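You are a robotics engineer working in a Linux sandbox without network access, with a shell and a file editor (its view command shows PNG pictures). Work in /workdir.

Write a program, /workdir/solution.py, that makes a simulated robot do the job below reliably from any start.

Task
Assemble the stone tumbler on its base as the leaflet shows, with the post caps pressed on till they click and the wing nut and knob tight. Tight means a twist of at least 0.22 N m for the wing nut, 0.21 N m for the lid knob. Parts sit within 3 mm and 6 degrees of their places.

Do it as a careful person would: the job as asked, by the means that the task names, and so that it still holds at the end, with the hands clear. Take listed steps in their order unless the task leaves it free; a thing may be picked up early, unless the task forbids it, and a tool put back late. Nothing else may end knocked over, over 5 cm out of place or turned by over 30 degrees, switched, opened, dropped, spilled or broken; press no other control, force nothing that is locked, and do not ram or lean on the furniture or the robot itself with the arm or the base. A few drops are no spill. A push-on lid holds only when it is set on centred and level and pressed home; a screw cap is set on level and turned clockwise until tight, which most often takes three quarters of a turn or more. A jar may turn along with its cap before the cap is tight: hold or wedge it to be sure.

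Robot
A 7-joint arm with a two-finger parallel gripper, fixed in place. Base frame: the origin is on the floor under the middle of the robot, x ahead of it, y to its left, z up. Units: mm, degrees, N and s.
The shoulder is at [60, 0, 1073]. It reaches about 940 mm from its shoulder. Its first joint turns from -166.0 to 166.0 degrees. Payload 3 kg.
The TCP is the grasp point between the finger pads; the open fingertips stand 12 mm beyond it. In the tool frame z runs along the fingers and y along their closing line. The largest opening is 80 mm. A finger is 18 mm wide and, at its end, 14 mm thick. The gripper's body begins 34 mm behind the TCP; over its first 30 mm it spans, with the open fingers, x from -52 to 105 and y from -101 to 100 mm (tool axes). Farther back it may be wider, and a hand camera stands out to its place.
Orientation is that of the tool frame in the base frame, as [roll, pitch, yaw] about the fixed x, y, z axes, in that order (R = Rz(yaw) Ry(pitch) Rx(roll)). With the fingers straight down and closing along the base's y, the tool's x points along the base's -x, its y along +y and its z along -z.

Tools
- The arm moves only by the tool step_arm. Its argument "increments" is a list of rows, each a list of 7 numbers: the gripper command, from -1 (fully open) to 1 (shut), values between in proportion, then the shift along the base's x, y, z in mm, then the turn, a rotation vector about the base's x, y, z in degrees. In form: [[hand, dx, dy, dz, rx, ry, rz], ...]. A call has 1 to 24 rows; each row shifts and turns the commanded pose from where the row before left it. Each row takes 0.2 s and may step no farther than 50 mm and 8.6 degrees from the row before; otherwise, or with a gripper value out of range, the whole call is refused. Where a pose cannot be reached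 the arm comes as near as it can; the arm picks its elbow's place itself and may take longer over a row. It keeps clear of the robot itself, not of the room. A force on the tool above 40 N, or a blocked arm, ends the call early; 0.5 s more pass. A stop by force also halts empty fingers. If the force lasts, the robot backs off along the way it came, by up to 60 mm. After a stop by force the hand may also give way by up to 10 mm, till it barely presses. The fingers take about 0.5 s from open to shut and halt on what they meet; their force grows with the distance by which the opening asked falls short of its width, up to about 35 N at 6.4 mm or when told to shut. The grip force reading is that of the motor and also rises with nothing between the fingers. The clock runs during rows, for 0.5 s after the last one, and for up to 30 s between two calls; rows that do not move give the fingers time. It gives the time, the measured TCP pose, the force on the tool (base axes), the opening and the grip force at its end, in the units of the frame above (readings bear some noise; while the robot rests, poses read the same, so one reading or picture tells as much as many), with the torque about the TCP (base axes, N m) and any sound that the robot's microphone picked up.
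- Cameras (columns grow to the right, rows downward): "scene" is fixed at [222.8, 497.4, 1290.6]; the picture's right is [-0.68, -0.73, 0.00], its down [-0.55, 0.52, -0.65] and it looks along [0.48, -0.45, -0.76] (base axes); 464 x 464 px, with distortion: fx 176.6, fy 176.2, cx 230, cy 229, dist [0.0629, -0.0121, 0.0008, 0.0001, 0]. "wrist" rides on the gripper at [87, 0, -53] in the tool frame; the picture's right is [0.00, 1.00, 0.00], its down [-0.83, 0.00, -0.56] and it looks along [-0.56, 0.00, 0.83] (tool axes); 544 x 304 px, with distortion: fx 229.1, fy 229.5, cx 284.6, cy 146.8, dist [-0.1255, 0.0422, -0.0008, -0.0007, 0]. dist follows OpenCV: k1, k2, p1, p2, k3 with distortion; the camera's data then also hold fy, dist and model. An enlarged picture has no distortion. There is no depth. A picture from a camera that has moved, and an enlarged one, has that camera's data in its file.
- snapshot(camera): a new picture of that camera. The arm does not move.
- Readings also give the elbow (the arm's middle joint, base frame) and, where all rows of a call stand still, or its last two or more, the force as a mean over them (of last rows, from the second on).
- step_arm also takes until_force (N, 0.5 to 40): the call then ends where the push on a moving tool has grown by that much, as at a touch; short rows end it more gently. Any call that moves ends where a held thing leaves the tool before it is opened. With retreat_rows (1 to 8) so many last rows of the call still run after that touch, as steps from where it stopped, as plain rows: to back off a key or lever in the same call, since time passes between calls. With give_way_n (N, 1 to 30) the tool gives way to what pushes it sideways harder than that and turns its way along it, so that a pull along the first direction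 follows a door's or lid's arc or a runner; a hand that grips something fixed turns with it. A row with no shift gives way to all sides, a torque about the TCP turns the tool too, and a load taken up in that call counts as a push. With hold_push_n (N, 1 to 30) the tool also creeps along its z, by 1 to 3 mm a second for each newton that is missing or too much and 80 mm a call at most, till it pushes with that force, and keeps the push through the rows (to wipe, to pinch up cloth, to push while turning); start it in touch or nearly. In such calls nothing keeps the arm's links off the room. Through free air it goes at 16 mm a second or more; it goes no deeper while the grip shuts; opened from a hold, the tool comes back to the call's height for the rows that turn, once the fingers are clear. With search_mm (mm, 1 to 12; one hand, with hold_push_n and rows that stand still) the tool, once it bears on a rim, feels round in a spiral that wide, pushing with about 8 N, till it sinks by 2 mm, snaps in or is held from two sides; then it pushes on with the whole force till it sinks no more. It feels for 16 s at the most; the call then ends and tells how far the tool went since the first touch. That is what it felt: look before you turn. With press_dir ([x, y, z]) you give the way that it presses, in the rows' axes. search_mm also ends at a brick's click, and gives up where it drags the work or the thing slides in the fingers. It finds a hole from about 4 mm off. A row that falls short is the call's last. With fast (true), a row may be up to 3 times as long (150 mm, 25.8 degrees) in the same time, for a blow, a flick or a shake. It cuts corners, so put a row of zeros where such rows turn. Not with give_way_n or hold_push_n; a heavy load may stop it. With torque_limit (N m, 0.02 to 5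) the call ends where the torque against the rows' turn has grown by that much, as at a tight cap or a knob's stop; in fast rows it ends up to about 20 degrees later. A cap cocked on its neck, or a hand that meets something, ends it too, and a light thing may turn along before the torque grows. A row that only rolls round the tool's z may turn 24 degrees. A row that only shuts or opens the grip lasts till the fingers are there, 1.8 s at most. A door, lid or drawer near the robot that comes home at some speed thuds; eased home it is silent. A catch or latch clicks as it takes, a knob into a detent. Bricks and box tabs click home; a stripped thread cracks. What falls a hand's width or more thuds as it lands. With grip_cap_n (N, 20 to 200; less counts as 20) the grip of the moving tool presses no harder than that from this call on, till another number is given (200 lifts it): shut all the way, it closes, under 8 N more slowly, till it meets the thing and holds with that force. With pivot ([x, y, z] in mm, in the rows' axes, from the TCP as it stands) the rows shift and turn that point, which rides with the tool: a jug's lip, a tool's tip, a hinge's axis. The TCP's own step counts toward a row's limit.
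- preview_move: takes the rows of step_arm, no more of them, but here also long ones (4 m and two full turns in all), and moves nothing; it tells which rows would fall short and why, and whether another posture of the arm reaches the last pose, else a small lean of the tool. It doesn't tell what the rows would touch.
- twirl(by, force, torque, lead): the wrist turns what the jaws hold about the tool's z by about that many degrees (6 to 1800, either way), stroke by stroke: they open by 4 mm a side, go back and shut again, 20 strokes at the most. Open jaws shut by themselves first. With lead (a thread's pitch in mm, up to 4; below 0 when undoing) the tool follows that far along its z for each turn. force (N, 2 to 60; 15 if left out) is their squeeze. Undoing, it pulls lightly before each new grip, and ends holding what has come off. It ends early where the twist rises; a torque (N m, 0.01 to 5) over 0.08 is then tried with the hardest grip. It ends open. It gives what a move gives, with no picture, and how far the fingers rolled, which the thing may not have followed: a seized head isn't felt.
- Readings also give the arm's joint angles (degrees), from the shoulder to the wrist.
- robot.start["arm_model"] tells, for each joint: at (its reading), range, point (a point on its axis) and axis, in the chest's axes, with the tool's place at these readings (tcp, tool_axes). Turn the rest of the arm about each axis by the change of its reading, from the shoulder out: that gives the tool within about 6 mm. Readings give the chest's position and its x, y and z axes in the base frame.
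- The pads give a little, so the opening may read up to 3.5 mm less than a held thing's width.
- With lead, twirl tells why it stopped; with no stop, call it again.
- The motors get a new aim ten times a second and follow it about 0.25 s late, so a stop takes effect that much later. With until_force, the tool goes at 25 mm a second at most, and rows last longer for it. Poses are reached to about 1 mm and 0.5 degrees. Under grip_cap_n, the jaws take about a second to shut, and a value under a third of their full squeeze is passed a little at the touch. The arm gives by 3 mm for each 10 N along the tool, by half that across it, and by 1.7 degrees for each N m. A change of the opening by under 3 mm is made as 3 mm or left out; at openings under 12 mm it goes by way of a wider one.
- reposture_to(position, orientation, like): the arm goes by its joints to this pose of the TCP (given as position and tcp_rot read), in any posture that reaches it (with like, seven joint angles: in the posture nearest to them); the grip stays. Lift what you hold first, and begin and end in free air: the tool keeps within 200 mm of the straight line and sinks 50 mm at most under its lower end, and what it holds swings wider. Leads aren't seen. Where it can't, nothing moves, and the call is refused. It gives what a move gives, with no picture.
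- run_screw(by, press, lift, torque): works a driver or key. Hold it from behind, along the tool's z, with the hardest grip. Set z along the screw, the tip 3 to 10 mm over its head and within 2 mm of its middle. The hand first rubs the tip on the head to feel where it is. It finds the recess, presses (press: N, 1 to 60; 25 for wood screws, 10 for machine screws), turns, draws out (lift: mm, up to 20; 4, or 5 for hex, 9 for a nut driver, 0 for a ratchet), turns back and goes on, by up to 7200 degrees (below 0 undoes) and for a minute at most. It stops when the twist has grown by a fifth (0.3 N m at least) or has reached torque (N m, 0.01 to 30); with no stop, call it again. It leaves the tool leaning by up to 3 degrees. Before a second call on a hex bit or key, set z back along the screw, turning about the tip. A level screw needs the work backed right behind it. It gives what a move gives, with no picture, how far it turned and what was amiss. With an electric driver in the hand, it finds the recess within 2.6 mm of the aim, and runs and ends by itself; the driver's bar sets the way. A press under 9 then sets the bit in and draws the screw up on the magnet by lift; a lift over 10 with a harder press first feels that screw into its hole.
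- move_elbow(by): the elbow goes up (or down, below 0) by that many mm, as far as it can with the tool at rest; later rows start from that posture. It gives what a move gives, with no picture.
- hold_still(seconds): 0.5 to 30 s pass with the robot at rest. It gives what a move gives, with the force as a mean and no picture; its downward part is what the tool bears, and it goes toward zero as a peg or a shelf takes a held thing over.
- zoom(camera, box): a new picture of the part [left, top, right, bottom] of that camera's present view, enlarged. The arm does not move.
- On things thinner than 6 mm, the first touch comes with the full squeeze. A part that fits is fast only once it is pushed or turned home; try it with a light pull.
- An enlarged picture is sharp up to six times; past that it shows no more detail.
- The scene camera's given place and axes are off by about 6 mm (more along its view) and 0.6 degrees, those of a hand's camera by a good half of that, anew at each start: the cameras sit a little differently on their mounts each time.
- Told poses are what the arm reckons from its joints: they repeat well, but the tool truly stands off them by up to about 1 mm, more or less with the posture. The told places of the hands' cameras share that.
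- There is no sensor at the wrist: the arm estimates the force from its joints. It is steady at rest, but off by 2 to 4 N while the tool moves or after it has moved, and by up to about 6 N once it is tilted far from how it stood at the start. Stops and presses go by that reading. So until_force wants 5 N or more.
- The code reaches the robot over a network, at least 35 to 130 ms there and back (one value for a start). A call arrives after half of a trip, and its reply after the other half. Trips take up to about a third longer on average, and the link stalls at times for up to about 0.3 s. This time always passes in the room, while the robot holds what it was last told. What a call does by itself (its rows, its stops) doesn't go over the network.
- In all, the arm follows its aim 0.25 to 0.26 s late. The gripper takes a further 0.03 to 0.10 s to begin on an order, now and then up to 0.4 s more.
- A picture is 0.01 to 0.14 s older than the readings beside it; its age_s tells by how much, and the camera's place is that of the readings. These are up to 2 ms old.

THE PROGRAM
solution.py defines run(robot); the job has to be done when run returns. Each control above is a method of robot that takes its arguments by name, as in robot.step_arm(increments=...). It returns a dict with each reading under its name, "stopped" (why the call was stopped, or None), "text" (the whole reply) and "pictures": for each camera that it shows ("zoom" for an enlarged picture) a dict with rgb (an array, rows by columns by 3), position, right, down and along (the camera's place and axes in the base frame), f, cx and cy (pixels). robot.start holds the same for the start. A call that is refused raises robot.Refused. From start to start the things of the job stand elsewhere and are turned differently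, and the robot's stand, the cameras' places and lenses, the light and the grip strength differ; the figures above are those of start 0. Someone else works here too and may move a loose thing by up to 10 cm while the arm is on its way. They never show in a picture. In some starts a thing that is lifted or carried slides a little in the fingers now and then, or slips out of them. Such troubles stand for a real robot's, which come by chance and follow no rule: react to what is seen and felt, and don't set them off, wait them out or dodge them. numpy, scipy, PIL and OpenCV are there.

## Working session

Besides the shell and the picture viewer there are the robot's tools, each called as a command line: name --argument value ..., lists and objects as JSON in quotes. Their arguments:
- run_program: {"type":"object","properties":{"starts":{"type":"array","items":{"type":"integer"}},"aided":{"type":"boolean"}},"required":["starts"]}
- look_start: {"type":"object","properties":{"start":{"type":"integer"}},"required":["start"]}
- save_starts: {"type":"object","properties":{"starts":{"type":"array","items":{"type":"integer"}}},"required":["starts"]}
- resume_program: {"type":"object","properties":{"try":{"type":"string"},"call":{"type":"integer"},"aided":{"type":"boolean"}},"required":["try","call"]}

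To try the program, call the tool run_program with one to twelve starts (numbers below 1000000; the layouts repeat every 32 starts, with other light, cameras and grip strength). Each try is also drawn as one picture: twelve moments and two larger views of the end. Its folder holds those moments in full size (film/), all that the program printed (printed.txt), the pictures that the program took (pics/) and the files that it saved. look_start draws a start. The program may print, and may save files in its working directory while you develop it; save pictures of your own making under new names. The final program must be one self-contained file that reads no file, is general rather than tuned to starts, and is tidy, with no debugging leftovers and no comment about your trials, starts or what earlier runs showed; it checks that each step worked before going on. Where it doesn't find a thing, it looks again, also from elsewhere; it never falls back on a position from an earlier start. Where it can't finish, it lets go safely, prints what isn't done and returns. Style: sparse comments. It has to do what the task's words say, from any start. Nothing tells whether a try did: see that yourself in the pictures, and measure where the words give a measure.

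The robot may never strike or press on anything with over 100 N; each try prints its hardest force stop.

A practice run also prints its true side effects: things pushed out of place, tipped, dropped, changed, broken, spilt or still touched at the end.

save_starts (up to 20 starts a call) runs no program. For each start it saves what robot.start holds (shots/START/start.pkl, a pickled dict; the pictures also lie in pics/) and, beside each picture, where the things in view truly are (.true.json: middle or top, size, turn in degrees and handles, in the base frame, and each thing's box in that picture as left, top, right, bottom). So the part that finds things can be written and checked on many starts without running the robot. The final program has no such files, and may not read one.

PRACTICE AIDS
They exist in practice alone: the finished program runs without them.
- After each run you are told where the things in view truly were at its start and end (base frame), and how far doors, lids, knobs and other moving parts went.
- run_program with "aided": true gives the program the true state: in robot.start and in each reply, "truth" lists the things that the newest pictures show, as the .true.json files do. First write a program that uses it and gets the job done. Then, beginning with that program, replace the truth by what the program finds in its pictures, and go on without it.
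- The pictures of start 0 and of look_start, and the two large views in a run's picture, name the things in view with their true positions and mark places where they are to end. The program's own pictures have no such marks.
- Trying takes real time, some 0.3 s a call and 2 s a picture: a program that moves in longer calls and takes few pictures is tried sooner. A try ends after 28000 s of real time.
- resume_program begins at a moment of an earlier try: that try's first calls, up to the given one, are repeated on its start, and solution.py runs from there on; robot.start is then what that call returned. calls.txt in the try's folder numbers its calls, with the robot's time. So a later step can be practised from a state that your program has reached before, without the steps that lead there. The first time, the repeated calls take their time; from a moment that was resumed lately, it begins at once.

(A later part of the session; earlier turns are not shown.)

```bash
cd /workdir && cat p6_job.py
```

```text
# ---------------------------------------------------------------- the job

STATIONS = [(90, v, 180) for v in (270, 90, -90, -270)] + [(-120, v, 0) for v in (-270, -90, 90, 250)]
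TABLE_MIDDLE, TABLE_REACH = frame(-15, 65), (235, 435)
ROD_TIP = Shape([Lathe([(0, 0), (2.45, 0), (2.45, 28.5), (1.4, 30), (0, 30)], at=(0, 0, -30))])
WING_GRIP = hand_pose((22.5, 0, 18), 0, 12)
NUT_SEAT, KNOB_SEAT = 149.0, 206.0
NUT_TORQUE, KNOB_TORQUE = 0.55, 0.35


class Load(NamedTuple):
    """A part in the fingers: its pose in the tool's frame, the opening that lets it go, and how it looked at first."""
    part: Part
    pose: np.ndarray
    opening: float
    seen: tuple = None


class Job:
    def __init__(self, robot):
        self.robot, self.arm = robot, Arm(robot)
        self.bench = self.load = None
        self.mirages, self.tight = [], set()

    # ------------------------------------------------------------ getting about

    def clearance(self, *tools):
        """The height from which the hand and its load pass over everything."""
        points = hand_points(80).T
        if self.load:
            points = np.vstack([points, apply(self.load.pose, self.load.part.shape.skin(6))])
        ceiling = self.bench.ceiling(self.load and self.load.part)
        return ceiling + 18 - min((points @ tool[2, :3]).min() for tool in tools)

    def hub(self):
        az = azimuth(self.bench.base[:3, 3]) - 10
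        return hand_pose(apply(frame(*SHOULDER[:2], 0, az), (500, 0, TABLE + 320)), az + 45)

    def travel(self, goal, opening=None):
        """Up, across above everything, and down."""
        arm = self.arm
        z = self.clearance(arm.pose, goal)
        up, over = (raised(pose, max(z - pose[2, 3], 0)) for pose in (arm.pose, goal))
        routes = [[up, over]]
        if apart(up, over) > 50:
            middle = arm.line(up, over, 10)
            middle = middle[len(middle) // 2]
            routes.append([up, frame(*(self.hub() - middle)[:2, 3]) @ middle, over])
        costs = [strain(np.array(sum((arm.line(a, b)[:-1] for a, b in zip(r, r[1:])), [up]))).clip(0, 30).mean() + len(r)
                 for r in routes]
        if opening:
            arm.go(up, rest=0)
            arm.grip = 1 - opening / 40
        arm.go(*routes[np.argmin(costs)], goal, rest=3)

    def straighten(self):
        """Brings a drifted elbow back over the shoulder."""
        elbow = apply(frame(yaw=-azimuth(self.arm.point)), self.arm.reply['elbow'] - SHOULDER)
        if abs(elbow[1]) > 110:
            hub = self.hub()
            az = float(azimuth(hub[:3, 3]))
            self.travel(hub)
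            log('straighten', elbow)  #DBG
            with suppress(self.robot.Refused):
                self.arm.use('reposture_to', position=hub[:3, 3].tolist(), orientation=[180, 0, float(wrap(az + 225))],
                             like=[az, 0, 0, 130, 0, 50, -45])

    # ------------------------------------------------------------ looking about

    def guess_base(self, picture):
        """Where the scene camera may be showing the base, the likeliest place first."""
        scene, guesses = View(picture), []
        for pose, score in likely_places('base', [scene], frame(450, 100, TABLE), (450, 700), 3):
            box = scene.box(apply(pose, np.vstack([circle(150, 0), circle(130, 100)])))
            view = View(self.robot.zoom(camera='scene', box=box)['pictures']['zoom'])
            pose, match = best_match(SHAPES['base'], around(pose, 45, 3, span(9, 3)), [view], step=3)
            log('guess', untwist(pose), score, match)  #DBG
            guesses.append((match, pose))
        return [pose for match, pose in sorted(guesses, key=lambda guess: -guess[0]) if match > 0.27]

    def swing(self, az, tilt=0.0):
        """Turns about the shoulder with the hand drawn in."""
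        arm = self.arm
        reach = min(np.linalg.norm(arm.point[:2] - SHOULDER[:2]), 400)
        start, yaw = azimuth(arm.point), yaw_of(arm.pose)
        arm.go(*[hand_pose(apply(frame(*SHOULDER[:2], 0, start + s * (az - start)), (reach, 0, TABLE + 310)),
                           yaw + s * wrap(az - yaw), s * tilt) for s in np.linspace(0, 1, 6)], rest=4)

    def find_base(self):
        arm, shape = self.arm, SHAPES['base']
        guesses = self.guess_base(self.robot.start['pictures']['scene'])
        for az in (0, -30, 15, None):
            for pose in guesses:
                toward = azimuth(pose[:3, 3])
                self.swing(toward)
                arm.go(hand_pose(pose[:3, 3] + (0, 0, 280), toward, 15), rest=4)
                view = arm.snapshot()
                pose, match = best_match(shape, around(pose, 45, 3, span(9, 3)), [view], step=3)
                log('wrist', untwist(pose), match)  #DBG
                if match > 0.2:
                    pose = Fit(shape, pose, [view], (5, 5, 0, 0, 0, 3), reach=3).pose
                    return frame(*pose[:3, 3], toward - 22 + wrap(heading(pose[:2, 0]) - toward + 22, 90))
            if az is not None:
                self.swing(az)
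                guesses = self.guess_base(self.robot.snapshot(camera='scene')['pictures']['scene'])
                guesses += [pose for pose, _ in likely_places('base', [arm.snapshot()], frame(*SHOULDER[:2], TABLE, az)
                                                              @ frame(600), (250, 350), 1)]
        raise Trouble('the base is nowhere to be seen')

    def measure_base(self):
        """Finds the base, and with it how the hand camera really sits."""
        arm, base, views = self.arm, self.find_base(), []
        for yaw, z, tilt in ((0, 280, 15), (-90, 175, 0), (0, 175, 0), (90, 175, 0), (180, 175, 0), (180, 280, 15)):
            arm.go(hand_pose(base[:3, 3] + (0, 0, z), azimuth(base[:3, 3]) + yaw, tilt), rest=4)
            views.append(arm.zoom(apply(base, square(85, 0) + square(85, 50) + square(60, 108))))
        fingers = []
        for gap in (30, 55):
            arm.open_to(gap)
            fingers.append(arm.zoom(apply(arm.pose, list(product((-12, 12), (-gap / 2 - 20, gap / 2 + 20), (-10, 14))))))
        arm.open_to(80)
        mount, offset, base = calibrate(views, base, fingers)
        arm.adjust(mount, offset)
        self.bench = Bench(base)

    def survey(self, shift):
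        """Pictures of the table round the base, from above."""
        arm, base, views = self.arm, self.bench.base, []
        for u, v, turn in STATIONS:
            spot = apply(base, (u + shift[0], v + shift[1], 0))
            tool = hand_pose((0, 0, 0), azimuth(spot) + turn + np.clip(wrap(heading(base[:2, 0]) - azimuth(spot)), -60, 15), 25)
            camera = arm.camera(tool)
            tool[:3, 3] = spot - 330 * camera[:3, 2] - camera[:3, 3]
            out = tool[:2, 3] - SHOULDER[:2]
            tool[:2, 3] = SHOULDER[:2] + unit(out) * np.clip(np.linalg.norm(out), 340, 790 if turn else 680)
            tool[2, 3] = max(tool[2, 3], self.clearance(tool))
            self.travel(tool, 80)
            views.append(arm.snapshot())
        return views

    def take_stock(self, shift=0):
        """Finds the parts that are still to be fitted."""
        bench, views = self.bench, []
        wanted = Counter(seat.kind for step in bench.steps for seat in step)
        blockers = bench.solids(bench.fitted)
        known, bench.loose = bench.loose, bench.loose + [Part('platform', bench.base)] * ('platform' in wanted)
        for k in (shift, shift + 1):
            self.straighten()
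            views += self.survey(apply(frame(yaw=140 * k), (35 * bool(k), 0, 0)))
            sightings, found = [], []
            for kind, count in wanted.items():
                places = [pose for pose, _ in likely_places(kind, views, bench.base @ TABLE_MIDDLE, TABLE_REACH, count + 6)]
                for pose in places + [old.pose for old in known if old.kind == kind]:
                    pose, score, colour = identify(kind, pose, views, blockers)
                    doubts = sum(kind == other and apart(pose, place) < 6 for other, place in self.mirages)
                    sightings.append((score * colour ** 0.5 * 0.7 ** doubts, Part(kind, pose)))
            for rating, part in sorted(sightings, key=lambda sighting: -sighting[0]):
                if (rating > 0.27 and sum(other.kind == part.kind for other in found) < wanted[part.kind]
                        and np.abs((inv(bench.base) @ part.pose)[:2, 3]).max() > 76
                        and all(apart(part.pose, other.pose) > 0.65 * (part.size + other.size) for other in found)):
                    found.append(part)
                    log('found', part.kind, untwist(part.pose)[[0, 1, 5]], rating)  #DBG
            if len(found) == sum(wanted.values()):
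                break
        bench.loose = [next((old for old in known if old.kind == part.kind and apart(old.pose, part.pose) < 3), part)
                       for part in found]

    # ------------------------------------------------------------ taking a part

    def sideways(self, tool):
        """The yaw a quarter turn from the tool's, on the side with room in the last joint."""
        yaw = unwound(yaw_of(tool), tool[:3, 3])
        return yaw - np.copysign(90, yaw - azimuth(tool[:3, 3]) - np.mean(YAW_RANGE))

    def sight_loose(self, part, reach):
        view, blockers = self.arm.zoom(part.bounds(part.pose, 8 + reach)), self.bench.solids(self.bench.parts(part))
        pose = identify(part.kind, part.pose, [view], blockers, reach, 1.0)[0]
        pose, score, colour = identify(part.kind, pose, [view], blockers, 1.0, 0.5)
        fit = Fit(part.shape, pose, [view], (2, 2, 0, 0, 0, 3 * bool(LOOKS[part.kind].period)), blockers=blockers, reach=0.8)
        log('  sight', part.kind, untwist(inv(part.pose) @ fit.pose)[[0, 1, 5]], score, colour, fit.quality)  #DBG
        keep('table', part.kind, fit.pose, view, blockers)  #DBG
        return fit.pose, view, score

    def approach(self, grasp):
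        """Brings the hand over the part, measuring it from two sides on the way."""
        part = grasp.part
        hover = raised(part.pose @ grasp.tool, 45 + 0.6 * part.size)
        aside = frame(*part.pose[:3, 3], self.sideways(hover) - yaw_of(hover)) @ frame(*-part.pose[:3, 3]) @ hover
        aside = min(aside, hand_pose(hover[:3, 3], yaw_of(aside)), key=lambda tool: strain(raised(tool, 150)[None])[0])
        aside[2, 3] = max(hover[2, 3], self.clearance(aside, hover))
        self.travel(aside, grasp.hold.opening)
        first = self.sight_loose(part, 6)
        if first[2] > 0.3:
            part.pose = first[0]
        self.travel(raised(part.pose @ grasp.tool, 45 + 0.6 * part.size))
        pose, view, score = self.sight_loose(part, 4)
        if score < 0.3:
            self.mirages.append((part.kind, part.pose))
            raise Trouble(f'the {part.kind} is not where it was seen')
        part.pose = crossing([first[0], pose], [first[1], view]) if first[2] > 0.3 and apart(first[0], pose) < 4 else pose
        log('  crossing', untwist(inv(frame(yaw=yaw_of(hover))) @ frame(*(part.pose - pose)[:3, 3]))[:2])  #DBG

    def sight_load(self):
        """Where the held part seems to be in the tool's frame, and how well that fits."""
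        part, held = self.load.part, self.load.pose
        view = self.arm.zoom(part.bounds(self.arm.pose @ held, 8))
        pivot, big = frame(*view.tool[:3, 3], yaw_of(view.tool)), part.size > 40
        poses = [pivot @ twist((0, 0, z), (0, swing, 0)) @ inv(pivot) @ view.tool @ held
                 for z in span(8, 0.5) for swing in span(8 * big, 0.5)]
        pose, score = best_match(part.shape, poses, [view], step=0.7)
        freedom = (0.5, 0.5, 2, 1.5, 2, 2) if big else (0, 0.3, 2, 0, 0, 0)
        fit = Fit(part.shape, pose, [view], freedom, about=pivot, reach=1.0 if big else 0.5)
        log('  held', untwist(inv(pivot) @ fit.pose @ inv(view.tool @ held) @ pivot), score, fit.quality)  #DBG
        keep('held', part.kind, view.tool @ held, view, [])  #DBG
        return inv(view.tool) @ fit.pose, score

    def take(self, grasp):
        arm, part, hold = self.arm, grasp.part, grasp.hold
        self.approach(grasp)
        tool = part.pose @ grasp.tool
        arm.go(raised(tool, 28), rest=0)
        if not (arm.move(tool, step=4, until_force=7) or arm.move(tool, step=2, until_force=7)):
            part.barred.append(tool)
            raise Trouble(f'something is in the way of the fingers at the {part.kind}')
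        arm.settle(tool, 0.3)
        held = inv(arm.pose) @ part.pose
        held[1, 3] = inv(grasp.tool)[1, 3]
        arm.open_to(0)
        log('  gap', arm.gap, arm.force)  #DBG
        if arm.stopped or not max(hold.width - (10 if part.kind == 'cushion' else 3.5), 2.5) < arm.gap < hold.width + 2.2:
            arm.open_to(hold.opening)
            part.barred.append(tool)
            raise Trouble(f'the fingers did not close on the {part.kind}')
        self.load = Load(part, held, hold.opening)
        self.load = self.load._replace(seen=self.sight_load())

    # ------------------------------------------------------------ setting it down

    def lower(self, z, force, slow=()):
        """Goes straight down to z, slowly near the `slow` heights; returns the height that it got to."""
        arm, heights = self.arm, [self.arm.aim[2, 3]]
        while heights[-1] > z:
            heights.append(max(heights[-1] - (1.5 if any(abs(heights[-1] - h) < 8 for h in slow) else 4), z))
        calm = arm.force  #DBG
        arm.follow([raised(arm.aim, h - heights[0]) for h in heights[1:]], 2, until_force=force)
        if arm.gap < 2.5:
            raise Trouble(f'the {self.load.part.kind} slipped out of the fingers')
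        if arm.stopped: log('  touch', arm.point[2] - z, arm.force - calm)  #DBG
        return arm.point[2]

    def insert(self, tool, entry, lift):
        """Lowers the load over a post or the rod, to its seat or to `lift` above that."""
        arm, seat = self.arm, tool[2, 3]
        arm.go(raised(tool, entry + 3), step=8)
        arm.settle(raised(tool, entry + 3))
        for force in (8, 12, 0, 12):
            if force:
                z = self.lower(seat + (lift or -3), force, (seat + entry - 2, seat + lift))
            elif entry and not lift:
                arm.follow([], 3, hold_push_n=10, search_mm=4, press_dir=[0, 0, -1])
                log('  search', arm.reply['text'], arm.reply.keys())  #DBG
                arm.aim, z = arm.pose, arm.point[2]
            if z < seat + lift + (2.5 if entry < 5 else 4):
                return
        raise Trouble(f'the {self.load.part.kind} does not go onto its place')

    def carry(self, seat):
        """Brings the load over its seat; returns its pose there and how far above that it can be let go."""
        arm, bench = self.arm, self.bench
        part, held, opening, _ = self.load
        turns = TURNS[fitting_turns(seat)]
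        cost, lifts = bench.rate_seat(seat, turns @ inv(held), opening, bench.parts(part))
        i = np.argmin(cost + np.abs(wrap(yaw_of(bench.target(seat) @ turns @ inv(held)) - yaw_of(arm.pose))) / 400)
        if np.isinf(cost[i]):
            raise Trouble(f'there is no room to set the {part.kind} down')
        target = bench.target(seat) @ turns[i]
        self.travel(raised(target @ inv(held), max(seat.guide - seat.z, 0) + 22))
        return target, lifts[i]

    def put(self, seat):
        arm, bench, part = self.arm, self.bench, self.load.part
        target, lift = self.carry(seat)
        seen, score = self.sight_load()
        held = seen @ inv(self.load.seen[0]) @ self.load.pose
        slid = np.linalg.norm((held - self.load.pose)[:3, 3])
        log('  slid', slid)  #DBG
        if slid > (1.5 if part.size > 40 else 0.6):
            self.load = self.load._replace(pose=held, seen=(seen, score))
            if seat.guide and part.size < 40 and slid > 2.5:
                raise Trouble(f'the {part.kind} slid in the fingers')
            target, lift = self.carry(seat)
        arm.heard = ''
        self.insert(target @ inv(self.load.pose), max(seat.guide - seat.z, 0), lift)
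        log('  put', seat, 'lift', lift, 'at', untwist(inv(target) @ arm.pose @ self.load.pose), arm.force)  #DBG
        if seat.guide and part.kind == 'cap':
            self.press_home()
        if seat.guide and part.kind == 'knob':
            self.tighten_knob()
        arm.open_to(self.load.opening)
        self.load = None
        bench.note(part, seat, target)
        if seat.guide:
            self.inspect(part, seat)

    def press_home(self):
        arm = self.arm
        calm = arm.force[2]
        while 'snap' not in arm.heard and arm.force[2] - calm < 30 and arm.aim[2, 3] > arm.point[2] - 22:
            if not arm.follow([raised(arm.aim, -1.5)], 2):
                break
            log('  press', arm.point[2], arm.force, arm.heard)  #DBG
        arm.move(raised(arm.aim, arm.point[2] - arm.aim[2, 3]), step=3)
        if 'snap' not in arm.heard:
            raise Trouble('a cap does not click')

    def inspect(self, part, seat):
        """Checks that the part sits where it should, and sees where the rod stands now."""
        arm, bench = self.arm, self.bench
        rod_up = any(other.kind == 'platform' for other in bench.fitted)
        tool = hand_pose(apply(part.pose, (0, 0, max(seat.guide - seat.z, part.height) + 28)), yaw_of(arm.pose))
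        if rod_up:
            tool[2, 3] = self.clearance(tool)
        self.travel(tool)
        points = apply(part.pose, np.vstack([circle(min(part.size, 70) + 8, z) for z in (-3, min(part.height, 45) + 8)]))
        view, blockers = arm.zoom(points), bench.solids(bench.parts(part))
        pose, score = best_match(part.shape, around(part.pose, 2, 1, lifts=span(6, 1)), [view], blockers)
        fit = Fit(part.shape, pose, [view], (1, 1, 2, 0, 0, 3 * bool(LOOKS[part.kind].period)), blockers=blockers, reach=1)
        log('  seated', untwist(inv(part.pose) @ fit.pose)[[0, 1, 2, 5]], score, fit.quality)  #DBG
        keep('seat', part.kind, fit.pose, view, blockers)  #DBG

    def measure_rod(self):
        arm, bench = self.arm, self.bench
        blockers = bench.solids([part for part in bench.fitted if part.kind != 'platform'])
        tip = bench.rod @ frame(z=STEPS[-1][0].guide)
        tool = hand_pose(apply(tip, (0, 0, 30)), yaw_of(arm.pose))
        poses, views = [], []
        for yaw in (yaw_of(tool), self.sideways(tool)):
            self.travel(hand_pose(tool[:3, 3], yaw), 30)
            view = arm.zoom(apply(tip, circle(7, 4).tolist() + circle(7, -24).tolist()))
            pose, score = best_match(ROD_TIP, around(tip, 3.6, 0.3), [view], blockers, 0.3)
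            fit = Fit(ROD_TIP, pose, [view], (1, 1, 0, 0, 0, 0), blockers=blockers, reach=0.3)
            log('  rod', apply(inv(bench.base), fit.pose[:3, 3])[:2], score, fit.quality)  #DBG
            keep('rod', 'rod', fit.pose, view, blockers)  #DBG
            if score > 0.2:
                poses, views = poses + [fit.pose], views + [view]
        if poses:
            bench.rod = frame(*(crossing(poses, views) - bench.base)[:2, 3]) @ bench.base
            log('  rod at', apply(inv(bench.base), bench.rod[:3, 3])[:2])  #DBG

    # ------------------------------------------------------------ tightening

    def sight_nut(self, nut, turn):
        blockers = self.bench.solids(self.bench.parts(nut))
        view = self.arm.zoom(nut.bounds(nut.pose, 8))
        poses = [nut.pose @ frame(0, 0, z, yaw) for z in span(4, 1) for yaw in span(turn, 2.5)]
        pose, score = best_match(nut.shape, poses, [view], blockers)
        for _ in range(2):
            pose = best_match(nut.shape, around(pose, 0, 1, span(10, 2), span(2, 0.5)), [view], blockers, 0.7)[0]
        fit = Fit(nut.shape, pose, [view], (0, 0, 2, 0, 0, 4), blockers=blockers, reach=0.8)
        log('  nut', fit.pose[2, 3] - self.bench.base[2, 3], heading(fit.pose[:2, 0]), score, fit.quality)  #DBG
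        keep('nut', 'nut', fit.pose, view, blockers)  #DBG
        nut.pose = fit.pose

    def twist_on(self, centre):
        return np.cross(self.arm.point - centre, self.arm.force)[2] / 1000

    def tighten_nut(self, nut):
        """Takes one wing between the fingers and leads it round the rod, half a turn at a time."""
        arm, bench = self.arm, self.bench
        nut.pose = frame(*(bench.rod - nut.pose)[:2, 3]) @ nut.pose
        end = azimuth(nut.pose[:3, 3]) + YAW_RANGE[0] + 12
        centre = nut.pose[:3, 3].copy()

        def wing(yaw, dz=0.0):
            return frame(*centre + (0, 0, dz), yaw) @ WING_GRIP

        def orbit(start, stop, dz=0.0):
            return [wing(yaw, dz) for yaw in np.linspace(start, stop, int(abs(stop - start) / 8) + 2)[1:]]

        for stroke in range(24):
            yaw = end + 100 + (heading(nut.pose[:2, 0]) - end - 100) % 180
            if stroke:
                arm.follow(arm.line(arm.pose, raised(arm.pose, 28), 10) + orbit(unwound(yaw_of(arm.pose), centre), yaw, 28), 2)
            else:
                self.travel(wing(yaw, 28), 20)
            self.sight_nut(nut, 25)
            yaw += wrap(heading(nut.pose[:2, 0]) - yaw, 180)
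            arm.go(wing(yaw, 20), rest=0)
            if not (arm.move(wing(yaw), step=4, until_force=8) or arm.move(wing(yaw), step=2, until_force=8)):
                log('  fork blocked', arm.point, arm.force)  #DBG
                continue
            arm.open_to(11)
            if not arm.follow(orbit(yaw, end), 1, until_force=12):
                yaw = unwound(yaw_of(arm.pose), centre)
                while yaw > end and self.twist_on(centre) < NUT_TORQUE:
                    yaw -= 10 if self.twist_on(centre) < 0.7 * NUT_TORQUE else 5
                    if not arm.follow(arm.line(arm.aim, wing(yaw)), 3):
                        break
                    log('  creep', yaw, self.twist_on(centre), arm.force)  #DBG
            twisted = self.twist_on(centre)
            log('  stroke', stroke, twisted, arm.reply['t'])  #DBG
            nut.pose = frame(*nut.pose[:3, 3], heading(arm.point - centre) + 12)
            arm.move(wing(heading(arm.point - centre) + 8), rest=0)
            arm.open_to(20)
            if twisted >= NUT_TORQUE:
                self.tight.add('nut')
                return
            centre[2] = max(centre[2] - 0.5, bench.base[2, 3] + NUT_SEAT)
        raise Trouble('the wing nut does not get tight')

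    def tighten_knob(self):
        arm = self.arm
        for _ in range(5):
            arm.use('twirl', by=1800, force=15, torque=KNOB_TORQUE, lead=1)
            log('  twirl', arm.reply['fingers rolled'], arm.point)  #DBG
            if 'torque asked' in str(arm.stopped):
                self.tight.add('knob')
                return
        raise Trouble('the knob does not get tight')

    # ------------------------------------------------------------ the whole

    def let_go(self):
        """Frees the hand after a setback."""
        arm = self.arm
        if self.load and arm.gap > 2.5:
            with suppress(Trouble):
                self.put(next(self.bench.free_spots(self.load.part)))
        if self.load:
            arm.open_to(self.load.opening)
            self.load = None
        arm.move(raised(arm.pose, max(self.clearance(arm.pose) - arm.point[2], 0)))

    def assemble(self):
        bench, lost = self.bench, True
        for setbacks in range(5):
            try:
                if lost:
                    self.take_stock(setbacks)
                while bench.steps:
                    nut = next((part for part in bench.fitted if part.kind == 'nut'), None)
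                    self.straighten()
                    if nut and 'nut' not in self.tight:
                        self.measure_rod()
                        self.tighten_nut(nut)
                        continue
                    grasp = bench.next_grasp()
                    log('GRASP', grasp.part.kind, grasp.cost, 'tilt', lean_of(grasp.tool @ DOWN), grasp.seat, self.arm.reply['t'])  #DBG
                    if grasp.seat.guide > POST_TOP and grasp.part.kind != 'cushion':
                        self.measure_rod()
                    self.take(grasp)
                    self.put(grasp.seat)
                return
            except Trouble as trouble:
                print(f'Setback: {trouble}.')
                self.let_go()
        raise Trouble('too many setbacks')


def run(robot):
    job = Job(robot)
    try:
        job.measure_base()
        job.assemble()
        print('The tumbler is assembled.')
    except Trouble as trouble:
        left = [seat.kind for step in (job.bench.steps if job.bench else STEPS) for seat in step]
        print(f'Not finished: {trouble}. Still to be fitted: {", ".join(left)}.')
    if job.bench:
        with suppress(Trouble):
            job.travel(job.hub())
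```

```bash
cd /workdir && cat p1_geom.py p2_vision.py
```

```text
"""Assembles the stone tumbler: finds the parts by their outlines and stacks them in the leaflet's order."""
from collections import Counter
from contextlib import suppress
from functools import cache, cached_property, reduce
from itertools import product
from typing import NamedTuple

import cv2
import numpy as np
from scipy.optimize import least_squares
from scipy.spatial import ConvexHull, KDTree
from scipy.spatial.transform import Rotation

TABLE = 730.0
SHOULDER = np.array([60.0, 0.0, 1073.0])


class Trouble(Exception):
    """A step did not work."""


# ---------------------------------------------------------------- poses (4 x 4; mm, degrees)

def twist(move=(0, 0, 0), turn=(0, 0, 0)):
    pose = np.eye(4)
    pose[:3, :3] = Rotation.from_rotvec(turn, degrees=True).as_matrix()
    pose[:3, 3] = move
    return pose


def untwist(pose):
    return np.r_[pose[:3, 3], Rotation.from_matrix(pose[:3, :3]).as_rotvec(degrees=True)]


def frame(x=0.0, y=0.0, z=0.0, yaw=0.0):
    return twist((x, y, z), (0, 0, yaw))


def apply(pose, points):
    return np.asarray(points, float) @ pose[:3, :3].T + pose[:3, 3]


def inv(pose):
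    return np.linalg.inv(pose)


def unit(v):
    return v / np.maximum(np.linalg.norm(v, axis=-1, keepdims=True), 1e-9)


def wrap(angle, period=360.0):
    return (angle + period / 2) % period - period / 2


def heading(v):
    return np.degrees(np.arctan2(v[..., 1], v[..., 0]))


def azimuth(point):
    return heading(np.asarray(point)[..., :2] - SHOULDER[:2])


def lean_of(pose):
    return np.degrees(np.arccos(np.clip(pose[2, 2], -1, 1)))


def apart(a, b):
    return np.linalg.norm(a[:2, 3] - b[:2, 3])


def span(reach, step):
    return np.arange(-int(reach / step), int(reach / step) + 1) * float(step)


DOWN = np.diag([-1.0, 1.0, -1.0, 1.0])


def hand_pose(point, yaw, tilt=0.0):
    """Fingers down; at yaw 0 the camera is on the -x side, and a positive tilt raises it."""
    return frame(*point, yaw) @ DOWN @ twist(turn=(0, tilt, 0))


def yaw_of(tool):
    r = tool @ DOWN
    return np.degrees(np.arctan2(r[..., 1, 0] - r[..., 0, 1], r[..., 0, 0] + r[..., 1, 1]))


# ---------------------------------------------------------------- shapes

class Lathe:
    """A solid of revolution; the profile runs anticlockwise in (r, z)."""

    def __init__(self, profile, at=(0, 0, 0), creases=True):
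        self.profile = np.array(profile, float)
        self.at = np.r_[at, 0.0][:3]
        self.run = np.roll(self.profile, -1, 0) - self.profile
        self.normal = unit(self.run[:, ::-1] * (1, -1))
        self.sharp = creases & ((self.normal * np.roll(self.normal, 1, 0)).sum(1) < 0.85)
        size = (self.profile.max(0) * 10 + 12).astype(int)
        mask = np.zeros(size[::-1], np.uint8)
        cv2.fillPoly(mask, [np.round(self.profile * 10 + (0, 5)).astype(np.int32)], 1)
        self.mask = cv2.erode(mask, np.ones((5, 5))) > 0

    def contains(self, points):
        p = points - self.at
        col = np.minimum(np.hypot(p[..., 0], p[..., 1]) * 10 + 0.5, self.mask.shape[1] - 1)
        row = np.clip(p[..., 2] * 10 + 5.5, 0, self.mask.shape[0] - 1)
        return self.mask[row.astype(int), col.astype(int)]

    def skin(self, step):
        rings = np.vstack([np.linspace(p, p + d, int(np.hypot(*d) / step) + 2) for p, d in zip(self.profile, self.run)])
        return np.vstack([circle(r, z, n=int(2 * np.pi * r / step) + 1) for r, z in rings]) + self.at

    def edges(self, eye, step):
        eye = eye - self.at
        rho, toward = np.hypot(eye[0], eye[1]) + 1e-6, np.arctan2(eye[1], eye[0])
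        for i, ((r, z), (dr, dz), (nr, nz)) in enumerate(zip(self.profile, self.run, self.normal)):
            if r > 0:
                a = np.linspace(0, 2 * np.pi, max(12, int(2 * np.pi * r / step)), endpoint=False)
                front = [n[0] * (rho * np.cos(a - toward) - r) + n[1] * (eye[2] - z) > 0
                         for n in self.normal[[i - 1, i]]]
                a = a[front[0] | front[1] if self.sharp[i] else front[0] ^ front[1]]
                yield (self.at + np.c_[r * np.cos(a), r * np.sin(a), z + 0 * a],
                       np.c_[-np.sin(a), np.cos(a), 0 * a])
            if nr > 0.05 and abs(r + nz / nr * (z - eye[2])) < rho:
                side = np.arccos((r + nz / nr * (z - eye[2])) / rho)
                for a in (toward - side, toward + side):
                    out = np.array([np.cos(a), np.sin(a), 0])
                    start = self.at + r * out + (0, 0, z)
                    yield along(start, start + dr * out + (0, 0, dz), step)


class Hull:
    """The convex hull of some points."""

    def __init__(self, points):
        hull = ConvexHull(points)
        self.corners = hull.points[hull.vertices]
        self.planes = np.unique(hull.equations.round(4), axis=0)
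        self.lines = []
        for f, others in enumerate(hull.neighbors):
            for k, g in enumerate(others):
                normals = hull.equations[[f, g], :3]
                if f < g and normals[0] @ normals[1] < 0.9999:
                    self.lines.append((*hull.points[np.delete(hull.simplices[f], k)], normals))

    def contains(self, points):
        return (points @ self.planes[:, :3].T + self.planes[:, 3]).max(-1) < -0.15

    def skin(self, step):
        axes = [np.linspace(a, b, int((b - a) / step) + 2) for a, b in zip(self.corners.min(0), self.corners.max(0))]
        points = np.stack(np.meshgrid(*axes), -1).reshape(-1, 3)
        depth = reduce(np.maximum, (points @ plane[:3] + plane[3] for plane in self.planes))
        points = points[np.abs(depth) < step / 2]
        beyond = points @ self.planes[:, :3].T + self.planes[:, 3]
        faces = points - beyond.max(1, keepdims=True) * self.planes[beyond.argmax(1), :3]
        return np.vstack([faces, self.corners, *(along(a, b, step)[0] for a, b, _ in self.lines)])

    def edges(self, eye, step):
        for a, b, normals in self.lines:
            front = normals @ (eye - a) > 0
            if front[0] != front[1] or (front[0] and normals[0] @ normals[1] < 0.92):
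                yield along(a, b, step)


class Wire:
    """Lines without a body."""

    def __init__(self, lines):
        self.lines = np.array(lines, float)

    def contains(self, points):
        return np.zeros(points.shape[:-1], bool)

    def edges(self, eye, step):
        for a, b in self.lines:
            yield along(a, b, min(step, np.linalg.norm(b - a)))


class Opening(Wire):
    """Something cut out of a solid; only its rim is drawn."""

    def __init__(self, solid, rim):
        super().__init__(list(zip(rim, np.roll(rim, 1, 0))))
        self.contains = solid.contains


def along(a, b, step):
    n = int(np.linalg.norm(b - a) / step + 0.5)
    return a + (np.arange(n)[:, None] + 0.5) / max(n, 1) * (b - a), np.tile(unit(b - a), (n, 1))


class Shape:
    def __init__(self, solids, openings=()):
        self.solids, self.openings = solids, openings

    def contains(self, points):
        inside = np.any([s.contains(points) for s in self.solids], 0)
        for opening in self.openings:
            inside &= ~opening.contains(points)
        return inside

    @cache
    def skin(self, step):
        return np.vstack([s.skin(step) for s in self.solids])

    def edges(self, eye, step):
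        pieces = [e for s in (*self.solids, *self.openings) for e in s.edges(eye, step)]
        return np.vstack([p for p, _ in pieces]), np.vstack([t for _, t in pieces])


def square(half, z):
    return [(half, half, z), (-half, half, z), (-half, -half, z), (half, -half, z)]


def circle(r, z, at=(0, 0), n=16):
    a = np.arange(n) * 2 * np.pi / n
    return np.c_[at[0] + r * np.cos(a), at[1] + r * np.sin(a), z + 0 * a]


def box(xs, ys, zs):
    return Hull(list(product(xs, ys, zs)))


def ring(outer, inner, height, bevel=0.7):
    return Lathe([(inner, 0), (outer - bevel, 0), (outer, bevel), (outer, height - bevel),
                  (outer - bevel, height), (inner, height)])


def rounded_block(half, height, r):
    arc = np.radians([0, 22.5, 45, 67.5, 90])
    ball = [(np.cos(a) * np.cos(b), np.sin(a) * np.cos(b), np.sin(b)) for a in arc for b in arc]
    corner = np.array(ball) * r + (half - r, half - r, height / 2 - r)
    return Hull(np.vstack([corner * s for s in product((1, -1), repeat=3)]) + (0, 0, height / 2))


POSTS = [p[:2] for p in square(50, 0)]
POST_TOP, SHAFT_TOP, ROD_TOP, THREAD_TOP = 103.0, 68.0, 129.0, 72.0
WING = [(8, 2), (14, 2), (22, 9), (21, 18.8), (15, 18.8), (8, 12)]
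ROD = [(0, 4), (6.8, 4), (6.8, 51), (4.8, 53), (4.8, 70.5), (2.4, 72.5), (2.4, 114), (2.5, 114),
       (2.5, 127.5), (1.4, ROD_TOP), (0, ROD_TOP)]

SHAPES = {
    'base': Shape([rounded_block(75, 50, 5), Hull(square(5, 50) + square(5, 65) + square(3.5, SHAFT_TOP))] +
                  [Lathe([(0, 50), (4, 50), (4, 100), (2.5, POST_TOP), (0, POST_TOP)], p) for p in POSTS]),
    'spring': Shape([Lathe([(6.3, 0.5), (8.2, 0.5), (9, 2), (9, 32), (8.2, 33.5), (6.3, 33.5)], creases=False)]),
    'coupling': Shape([Hull(square(13.85, 0) + square(13.85, 32.9))],
                      [Opening(Hull(square(5.9, -1) + square(5.9, 34)), square(5.6, 33))]),
    'platform': Shape([Hull(square(65.9, 0) + square(65.9, 4)), Lathe(ROD)],
                      [Opening(Lathe([(0, 0), (5.3, 0), (5.3, 5), (0, 5)], p), circle(5.1, 4, p)) for p in POSTS]),
    'cap': Shape([Lathe([(0, 0), (8.9, 0), (8.9, 17), (8.2, 18.8), (6.5, 20), (0, 20)], creases=False)]),
    'cushion': Shape([ring(27, 7.65, 10)]),
    'bowl': Shape([Lathe([(7.4, 0), (40, 0), (58, 14), (69, 32), (73.6, 52), (73.6, 75), (69.7, 75), (69.7, 52),
                          (65, 33), (55, 17), (38, 4), (27, 4), (15, 40), (7.4, 40)])]),
    'spacer': Shape([ring(14, 5.5, 10)]),
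    'nut': Shape([ring(9.6, 5.25, 12)] + [Hull([(s * r, y, z) for r, z in WING for y in (-2, 2)]) for s in (1, -1)]),
    'lid': Shape([Lathe([(3.4, 0), (69, 0), (69, 6), (75, 6), (75, 10), (18, 10), (18, 28), (3.4, 28)])]),
    'washer': Shape([ring(12, 3.5, 10)]),
    'knob': Shape([Lathe([(0, 0), (15.5, 0), (15.5, 11), (15, 15.3), (14.2, 17), (12.5, 18), (0, 18)], creases=False)]),
}


@cache
def finger_shape(gap):
    solids = []
    for s in (1, -1):
        y = gap / 2
        solids.append(box((-9.5, 9.5), (s * (y - 0.5), s * (y + 15)), (-7, 12.7)))
        solids.append(Hull([(x, s * (y + dy), z) for x in (-11, 11) for dy, z in
                            ((6, -6), (16, -5), (27, -24), (27, -42), (8, -42), (9, -24))]))
    return Shape(solids)


def pad_lines(gap):
    """The crisp edges of the fingertips."""
    x, top, tip = 8.8, -5.8, 9.3
    lines = np.array([[(x, 1.5, tip), (x, 13.2, tip)], [(x, 1.5, top), (x, 8.5, top)], [(-x, 1.5, top), (-x, 7.5, top)],
                      *([(x, y, top + 1), (x, y, tip - 1)] for y in (9.46, 14.26))]) + (0, gap / 2, 0)
    return Shape([Wire(lines), Wire(lines * (1, -1, 1))])


# ---------------------------------------------------------------- pictures

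class View:
    """A picture with its camera; `hidden_by` lists the (shape, pose) pairs that ride with the camera."""

    def __init__(self, picture, mount=np.eye(4), hidden_by=()):
        u, _, v = np.linalg.svd(np.c_[picture['right'], picture['down'], picture['along']])
        self.told = np.r_[np.c_[u @ v, picture['position']], [[0, 0, 0, 1]]]
        self.pose = self.told @ mount
        self.focal = np.array([picture['f'], picture.get('fy', picture['f'])])
        self.centre = np.array([picture['cx'], picture['cy']])
        self.dist = np.array(picture.get('dist', np.zeros(5)), float)
        self.rgb = np.asarray(picture['rgb'])
        self.size = np.array(self.rgb.shape[1::-1])
        self.hidden_by = list(hidden_by)

    @property
    def eye(self):
        return self.pose[:3, 3]

    def project(self, points):
        q = (points - self.eye) @ self.pose[:3, :3]
        xy = q[..., :2] / np.maximum(q[..., 2:], 1e-3)
        if self.dist.any():
            k1, k2, p1, p2, k3 = self.dist
            x, y = np.clip(xy[..., 0], -2.5, 2.5), np.clip(xy[..., 1], -2.5, 2.5)
            r = x * x + y * y
            gain = 1 + r * (k1 + r * (k2 + r * k3))
            xy = np.where((r < 5)[..., None], np.stack([x * gain + 2 * p1 * x * y + p2 * (r + 2 * x * x),
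                                                        y * gain + p1 * (r + 2 * y * y) + 2 * p2 * x * y], -1), 99)
        return self.centre + self.focal * xy

    def within(self, uv, margin=3):
        return ((uv >= margin) & (uv < self.size - 1 - margin)).all(-1)

    def box(self, points):
        uv = np.clip(self.project(np.asarray(points)), 0, self.size)
        half = np.maximum((uv.max(0) - uv.min(0)) / 2, self.size / 12)
        middle = np.clip((uv.max(0) + uv.min(0)) / 2, half, self.size - half)
        return [float(v) for v in (*(middle - half), *(middle + half))]

    def scale(self, point):
        """Pixels per mm at that point."""
        return self.focal[0] / max((point - self.eye) @ self.pose[:3, 2], 20)

    @cached_property
    def tones(self):
        """Log brightness, red against green, and green against blue."""
        r, g, b = cv2.split(np.log(cv2.GaussianBlur(self.rgb.astype(np.float32), (0, 0), 0.8) + 8))
        return cv2.merge([(r + g + b) / 3, r - g, g - b])

    @cached_property
    def clear(self):
        """1 where the fingers don't hide the scene, else 0."""
        mask = np.ones(self.rgb.shape[:2], np.float32)
        for shape, pose in self.hidden_by:
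            for solid in shape.solids:
                corners = self.project(apply(pose, solid.corners)).round().astype(np.int32)
                cv2.fillConvexPoly(mask, cv2.convexHull(corners), 0)
        return mask


def sample(image, uv):
    uv = uv.astype(np.float32)
    return cv2.remap(image, uv[..., 0], uv[..., 1], cv2.INTER_LINEAR, borderMode=cv2.BORDER_REPLICATE)


def slopes(tones, blur=0.0):
    """Gradients as complex numbers, in units of what bare surfaces show."""
    if blur > 0.3:
        tones = cv2.GaussianBlur(tones, (0, 0), blur)
    g = cv2.Scharr(tones, cv2.CV_32F, 1, 0) + 1j * cv2.Scharr(tones, cv2.CV_32F, 0, 1)
    size = np.linalg.norm(g[::3, ::3], axis=-1)
    return g / (2.5 * np.median(size[size > 0]) + 0.01)


def edge_field(tones, blur=0.0):
    """Edge direction as a doubled angle, of length 0 (no edge) to 1."""
    g = slopes(tones, blur)
    return (g * g).sum(-1) / ((np.abs(g) ** 2).sum(-1) + 1)


RAY_STEPS = np.r_[0.5, 1, 1.6, 2.3, np.arange(3, 30, 1.5), np.arange(30, 150, 3)]


def in_sight(points, eye, blockers):
    rays = points[:, None] + unit(eye - points)[:, None] * RAY_STEPS[:, None]
    seen = np.ones(len(points), bool)
    for shape, pose in blockers:
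        seen[seen] = ~shape.contains(apply(inv(pose), rays[seen])).any(1)
    return seen


def outline(shape, pose, view, blockers=(), count=300):
    """Points and directions (base frame) of the edges that this view should show."""
    eye = apply(inv(pose), view.eye)
    length = 3.0 * view.within(view.project(apply(pose, shape.edges(eye, 3.0)[0]))).sum()
    step = max(length / count, 1.5 / view.scale(pose[:3, 3]))
    points, tangents = shape.edges(eye, step)
    points, tangents = apply(pose, points), tangents @ pose[:3, :3].T
    keep = view.within(view.project(points))
    keep[keep] = in_sight(points[keep], view.eye, [(shape, pose), *view.hidden_by, *blockers])
    return points[keep], tangents[keep]


def best_match(shape, poses, views, blockers=(), step=1.0):
    """The pose whose outline lies best on the pictures' edges; the poses lie about `step` mm apart."""
    poses = np.array(poses)
    middle = poses[len(poses) // 2]
    scores, total = np.zeros(len(poses)), 1
    for view in views:
        points, tangents = outline(shape, middle, view, blockers, 200)
        if len(points) < 10:
            continue
        field = edge_field(view.tones, 0.45 * step * view.scale(points.mean(0)))
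        field = cv2.merge([field.real, field.imag])
        ends = [apply(inv(middle), p) for p in (points, points + 0.1 * tangents)]
        a, b = (view.project(p @ poses[:, :3, :3].transpose(0, 2, 1) + poses[:, None, :3, 3]) for p in ends)
        t, f = unit(b - a), sample(field, a)
        agree = f[..., 0] * (t[..., 1] ** 2 - t[..., 0] ** 2) - 2 * f[..., 1] * t[..., 0] * t[..., 1]
        scores += (agree * view.within(a)).sum(1)
        total += len(points)
    return poses[scores.argmax()], scores.max() / total


def edge_candidates(view, points, tangents, reach):
    """Edges across each outline point: their offsets (px), their strengths, and the outline's normals."""
    uv = view.project(points)
    t = unit(view.project(points + 0.1 * tangents) - uv)
    normals = t[:, ::-1] * (1, -1)
    s = span(reach + 1, 0.5)
    g = slopes(view.tones)
    line = uv[:, None] + s[:, None] * normals[:, None]
    across = sum(sample(part, line + k * t[:, None]) * normals[:, None, axis, None]
                 for axis, part in enumerate((g.real.copy(), g.imag.copy())) for k in (-2, 0, 2))
    size = np.linalg.norm(across, axis=-1) / 3
    a, b, c = size[:, :-2], size[:, 1:-1], size[:, 2:]
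    offsets = s[1:-1] + 0.25 * np.clip((a - c) / np.minimum(a - 2 * b + c, -1e-6), -2, 2)
    return offsets, ((b > a) & (b >= c)) * b * b / (b * b + 1), normals


class Fit:
    """Pulls a shape's outline onto the edges in some views.

    The pose may shift and turn in the axes of `about`, by roughly `freedom` (three mm, three degrees).
    `quality` is the share of the outline that then lies on an edge.
    """

    def __init__(self, shape, pose, views, freedom, about=None, blockers=(), reach=1.5, count=500):
        about = pose if about is None else about
        prior = np.diag(1 / np.maximum(freedom, 1e-4) ** 2)
        nudges = [about @ twist(e[:3], e[3:]) @ inv(about) for e in 0.01 * np.eye(6)]
        self.pose, self.quality, self.information, self.points = pose, 0.0, prior, 0
        x = np.zeros(6)
        for width in (reach, reach / 2, reach / 4):
            rows = []
            for view in views:
                points, tangents = outline(shape, self.pose, view, blockers, count)
                if len(points) >= 10:
                    px = max(width * view.scale(points.mean(0)), 1.5)
                    offsets, strengths, normals = edge_candidates(view, points, tangents, 2 * px)
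                    uv = view.project(points)
                    rates = np.array([((view.project(apply(n, points)) - uv) * normals).sum(1) for n in nudges]).T * 100
                    rows.append((offsets, strengths, rates, px))
            if not rows:
                return
            dx = np.zeros(6)
            for shrink in np.repeat([0.7, 0.5, 0.35], 4):
                self.information, pull = prior.copy(), -prior @ x
                for offsets, strengths, rates, px in rows:
                    sigma = max(shrink * px, 0.7)
                    w = strengths * np.exp(-0.5 * ((offsets - (rates @ dx)[:, None]) / sigma) ** 2)
                    mass = w.sum(1)
                    weight = mass / (mass + 0.3) / (4 * sigma ** 2)
                    self.information += (rates.T * weight) @ rates
                    pull += (rates.T * weight) @ ((w * offsets).sum(1) / (mass + 1e-9))
                dx = np.linalg.solve(self.information, pull)
            x += dx
            self.pose = about @ twist(x[:3], x[3:]) @ inv(about) @ pose
        hits = np.concatenate([(s * np.exp(-0.5 * ((o - (r @ dx)[:, None]) / max(1.0, 0.6 * px)) ** 2)).max(1)
                               for o, s, r, px in rows])
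        self.quality, self.points = hits.mean(), len(hits)
```

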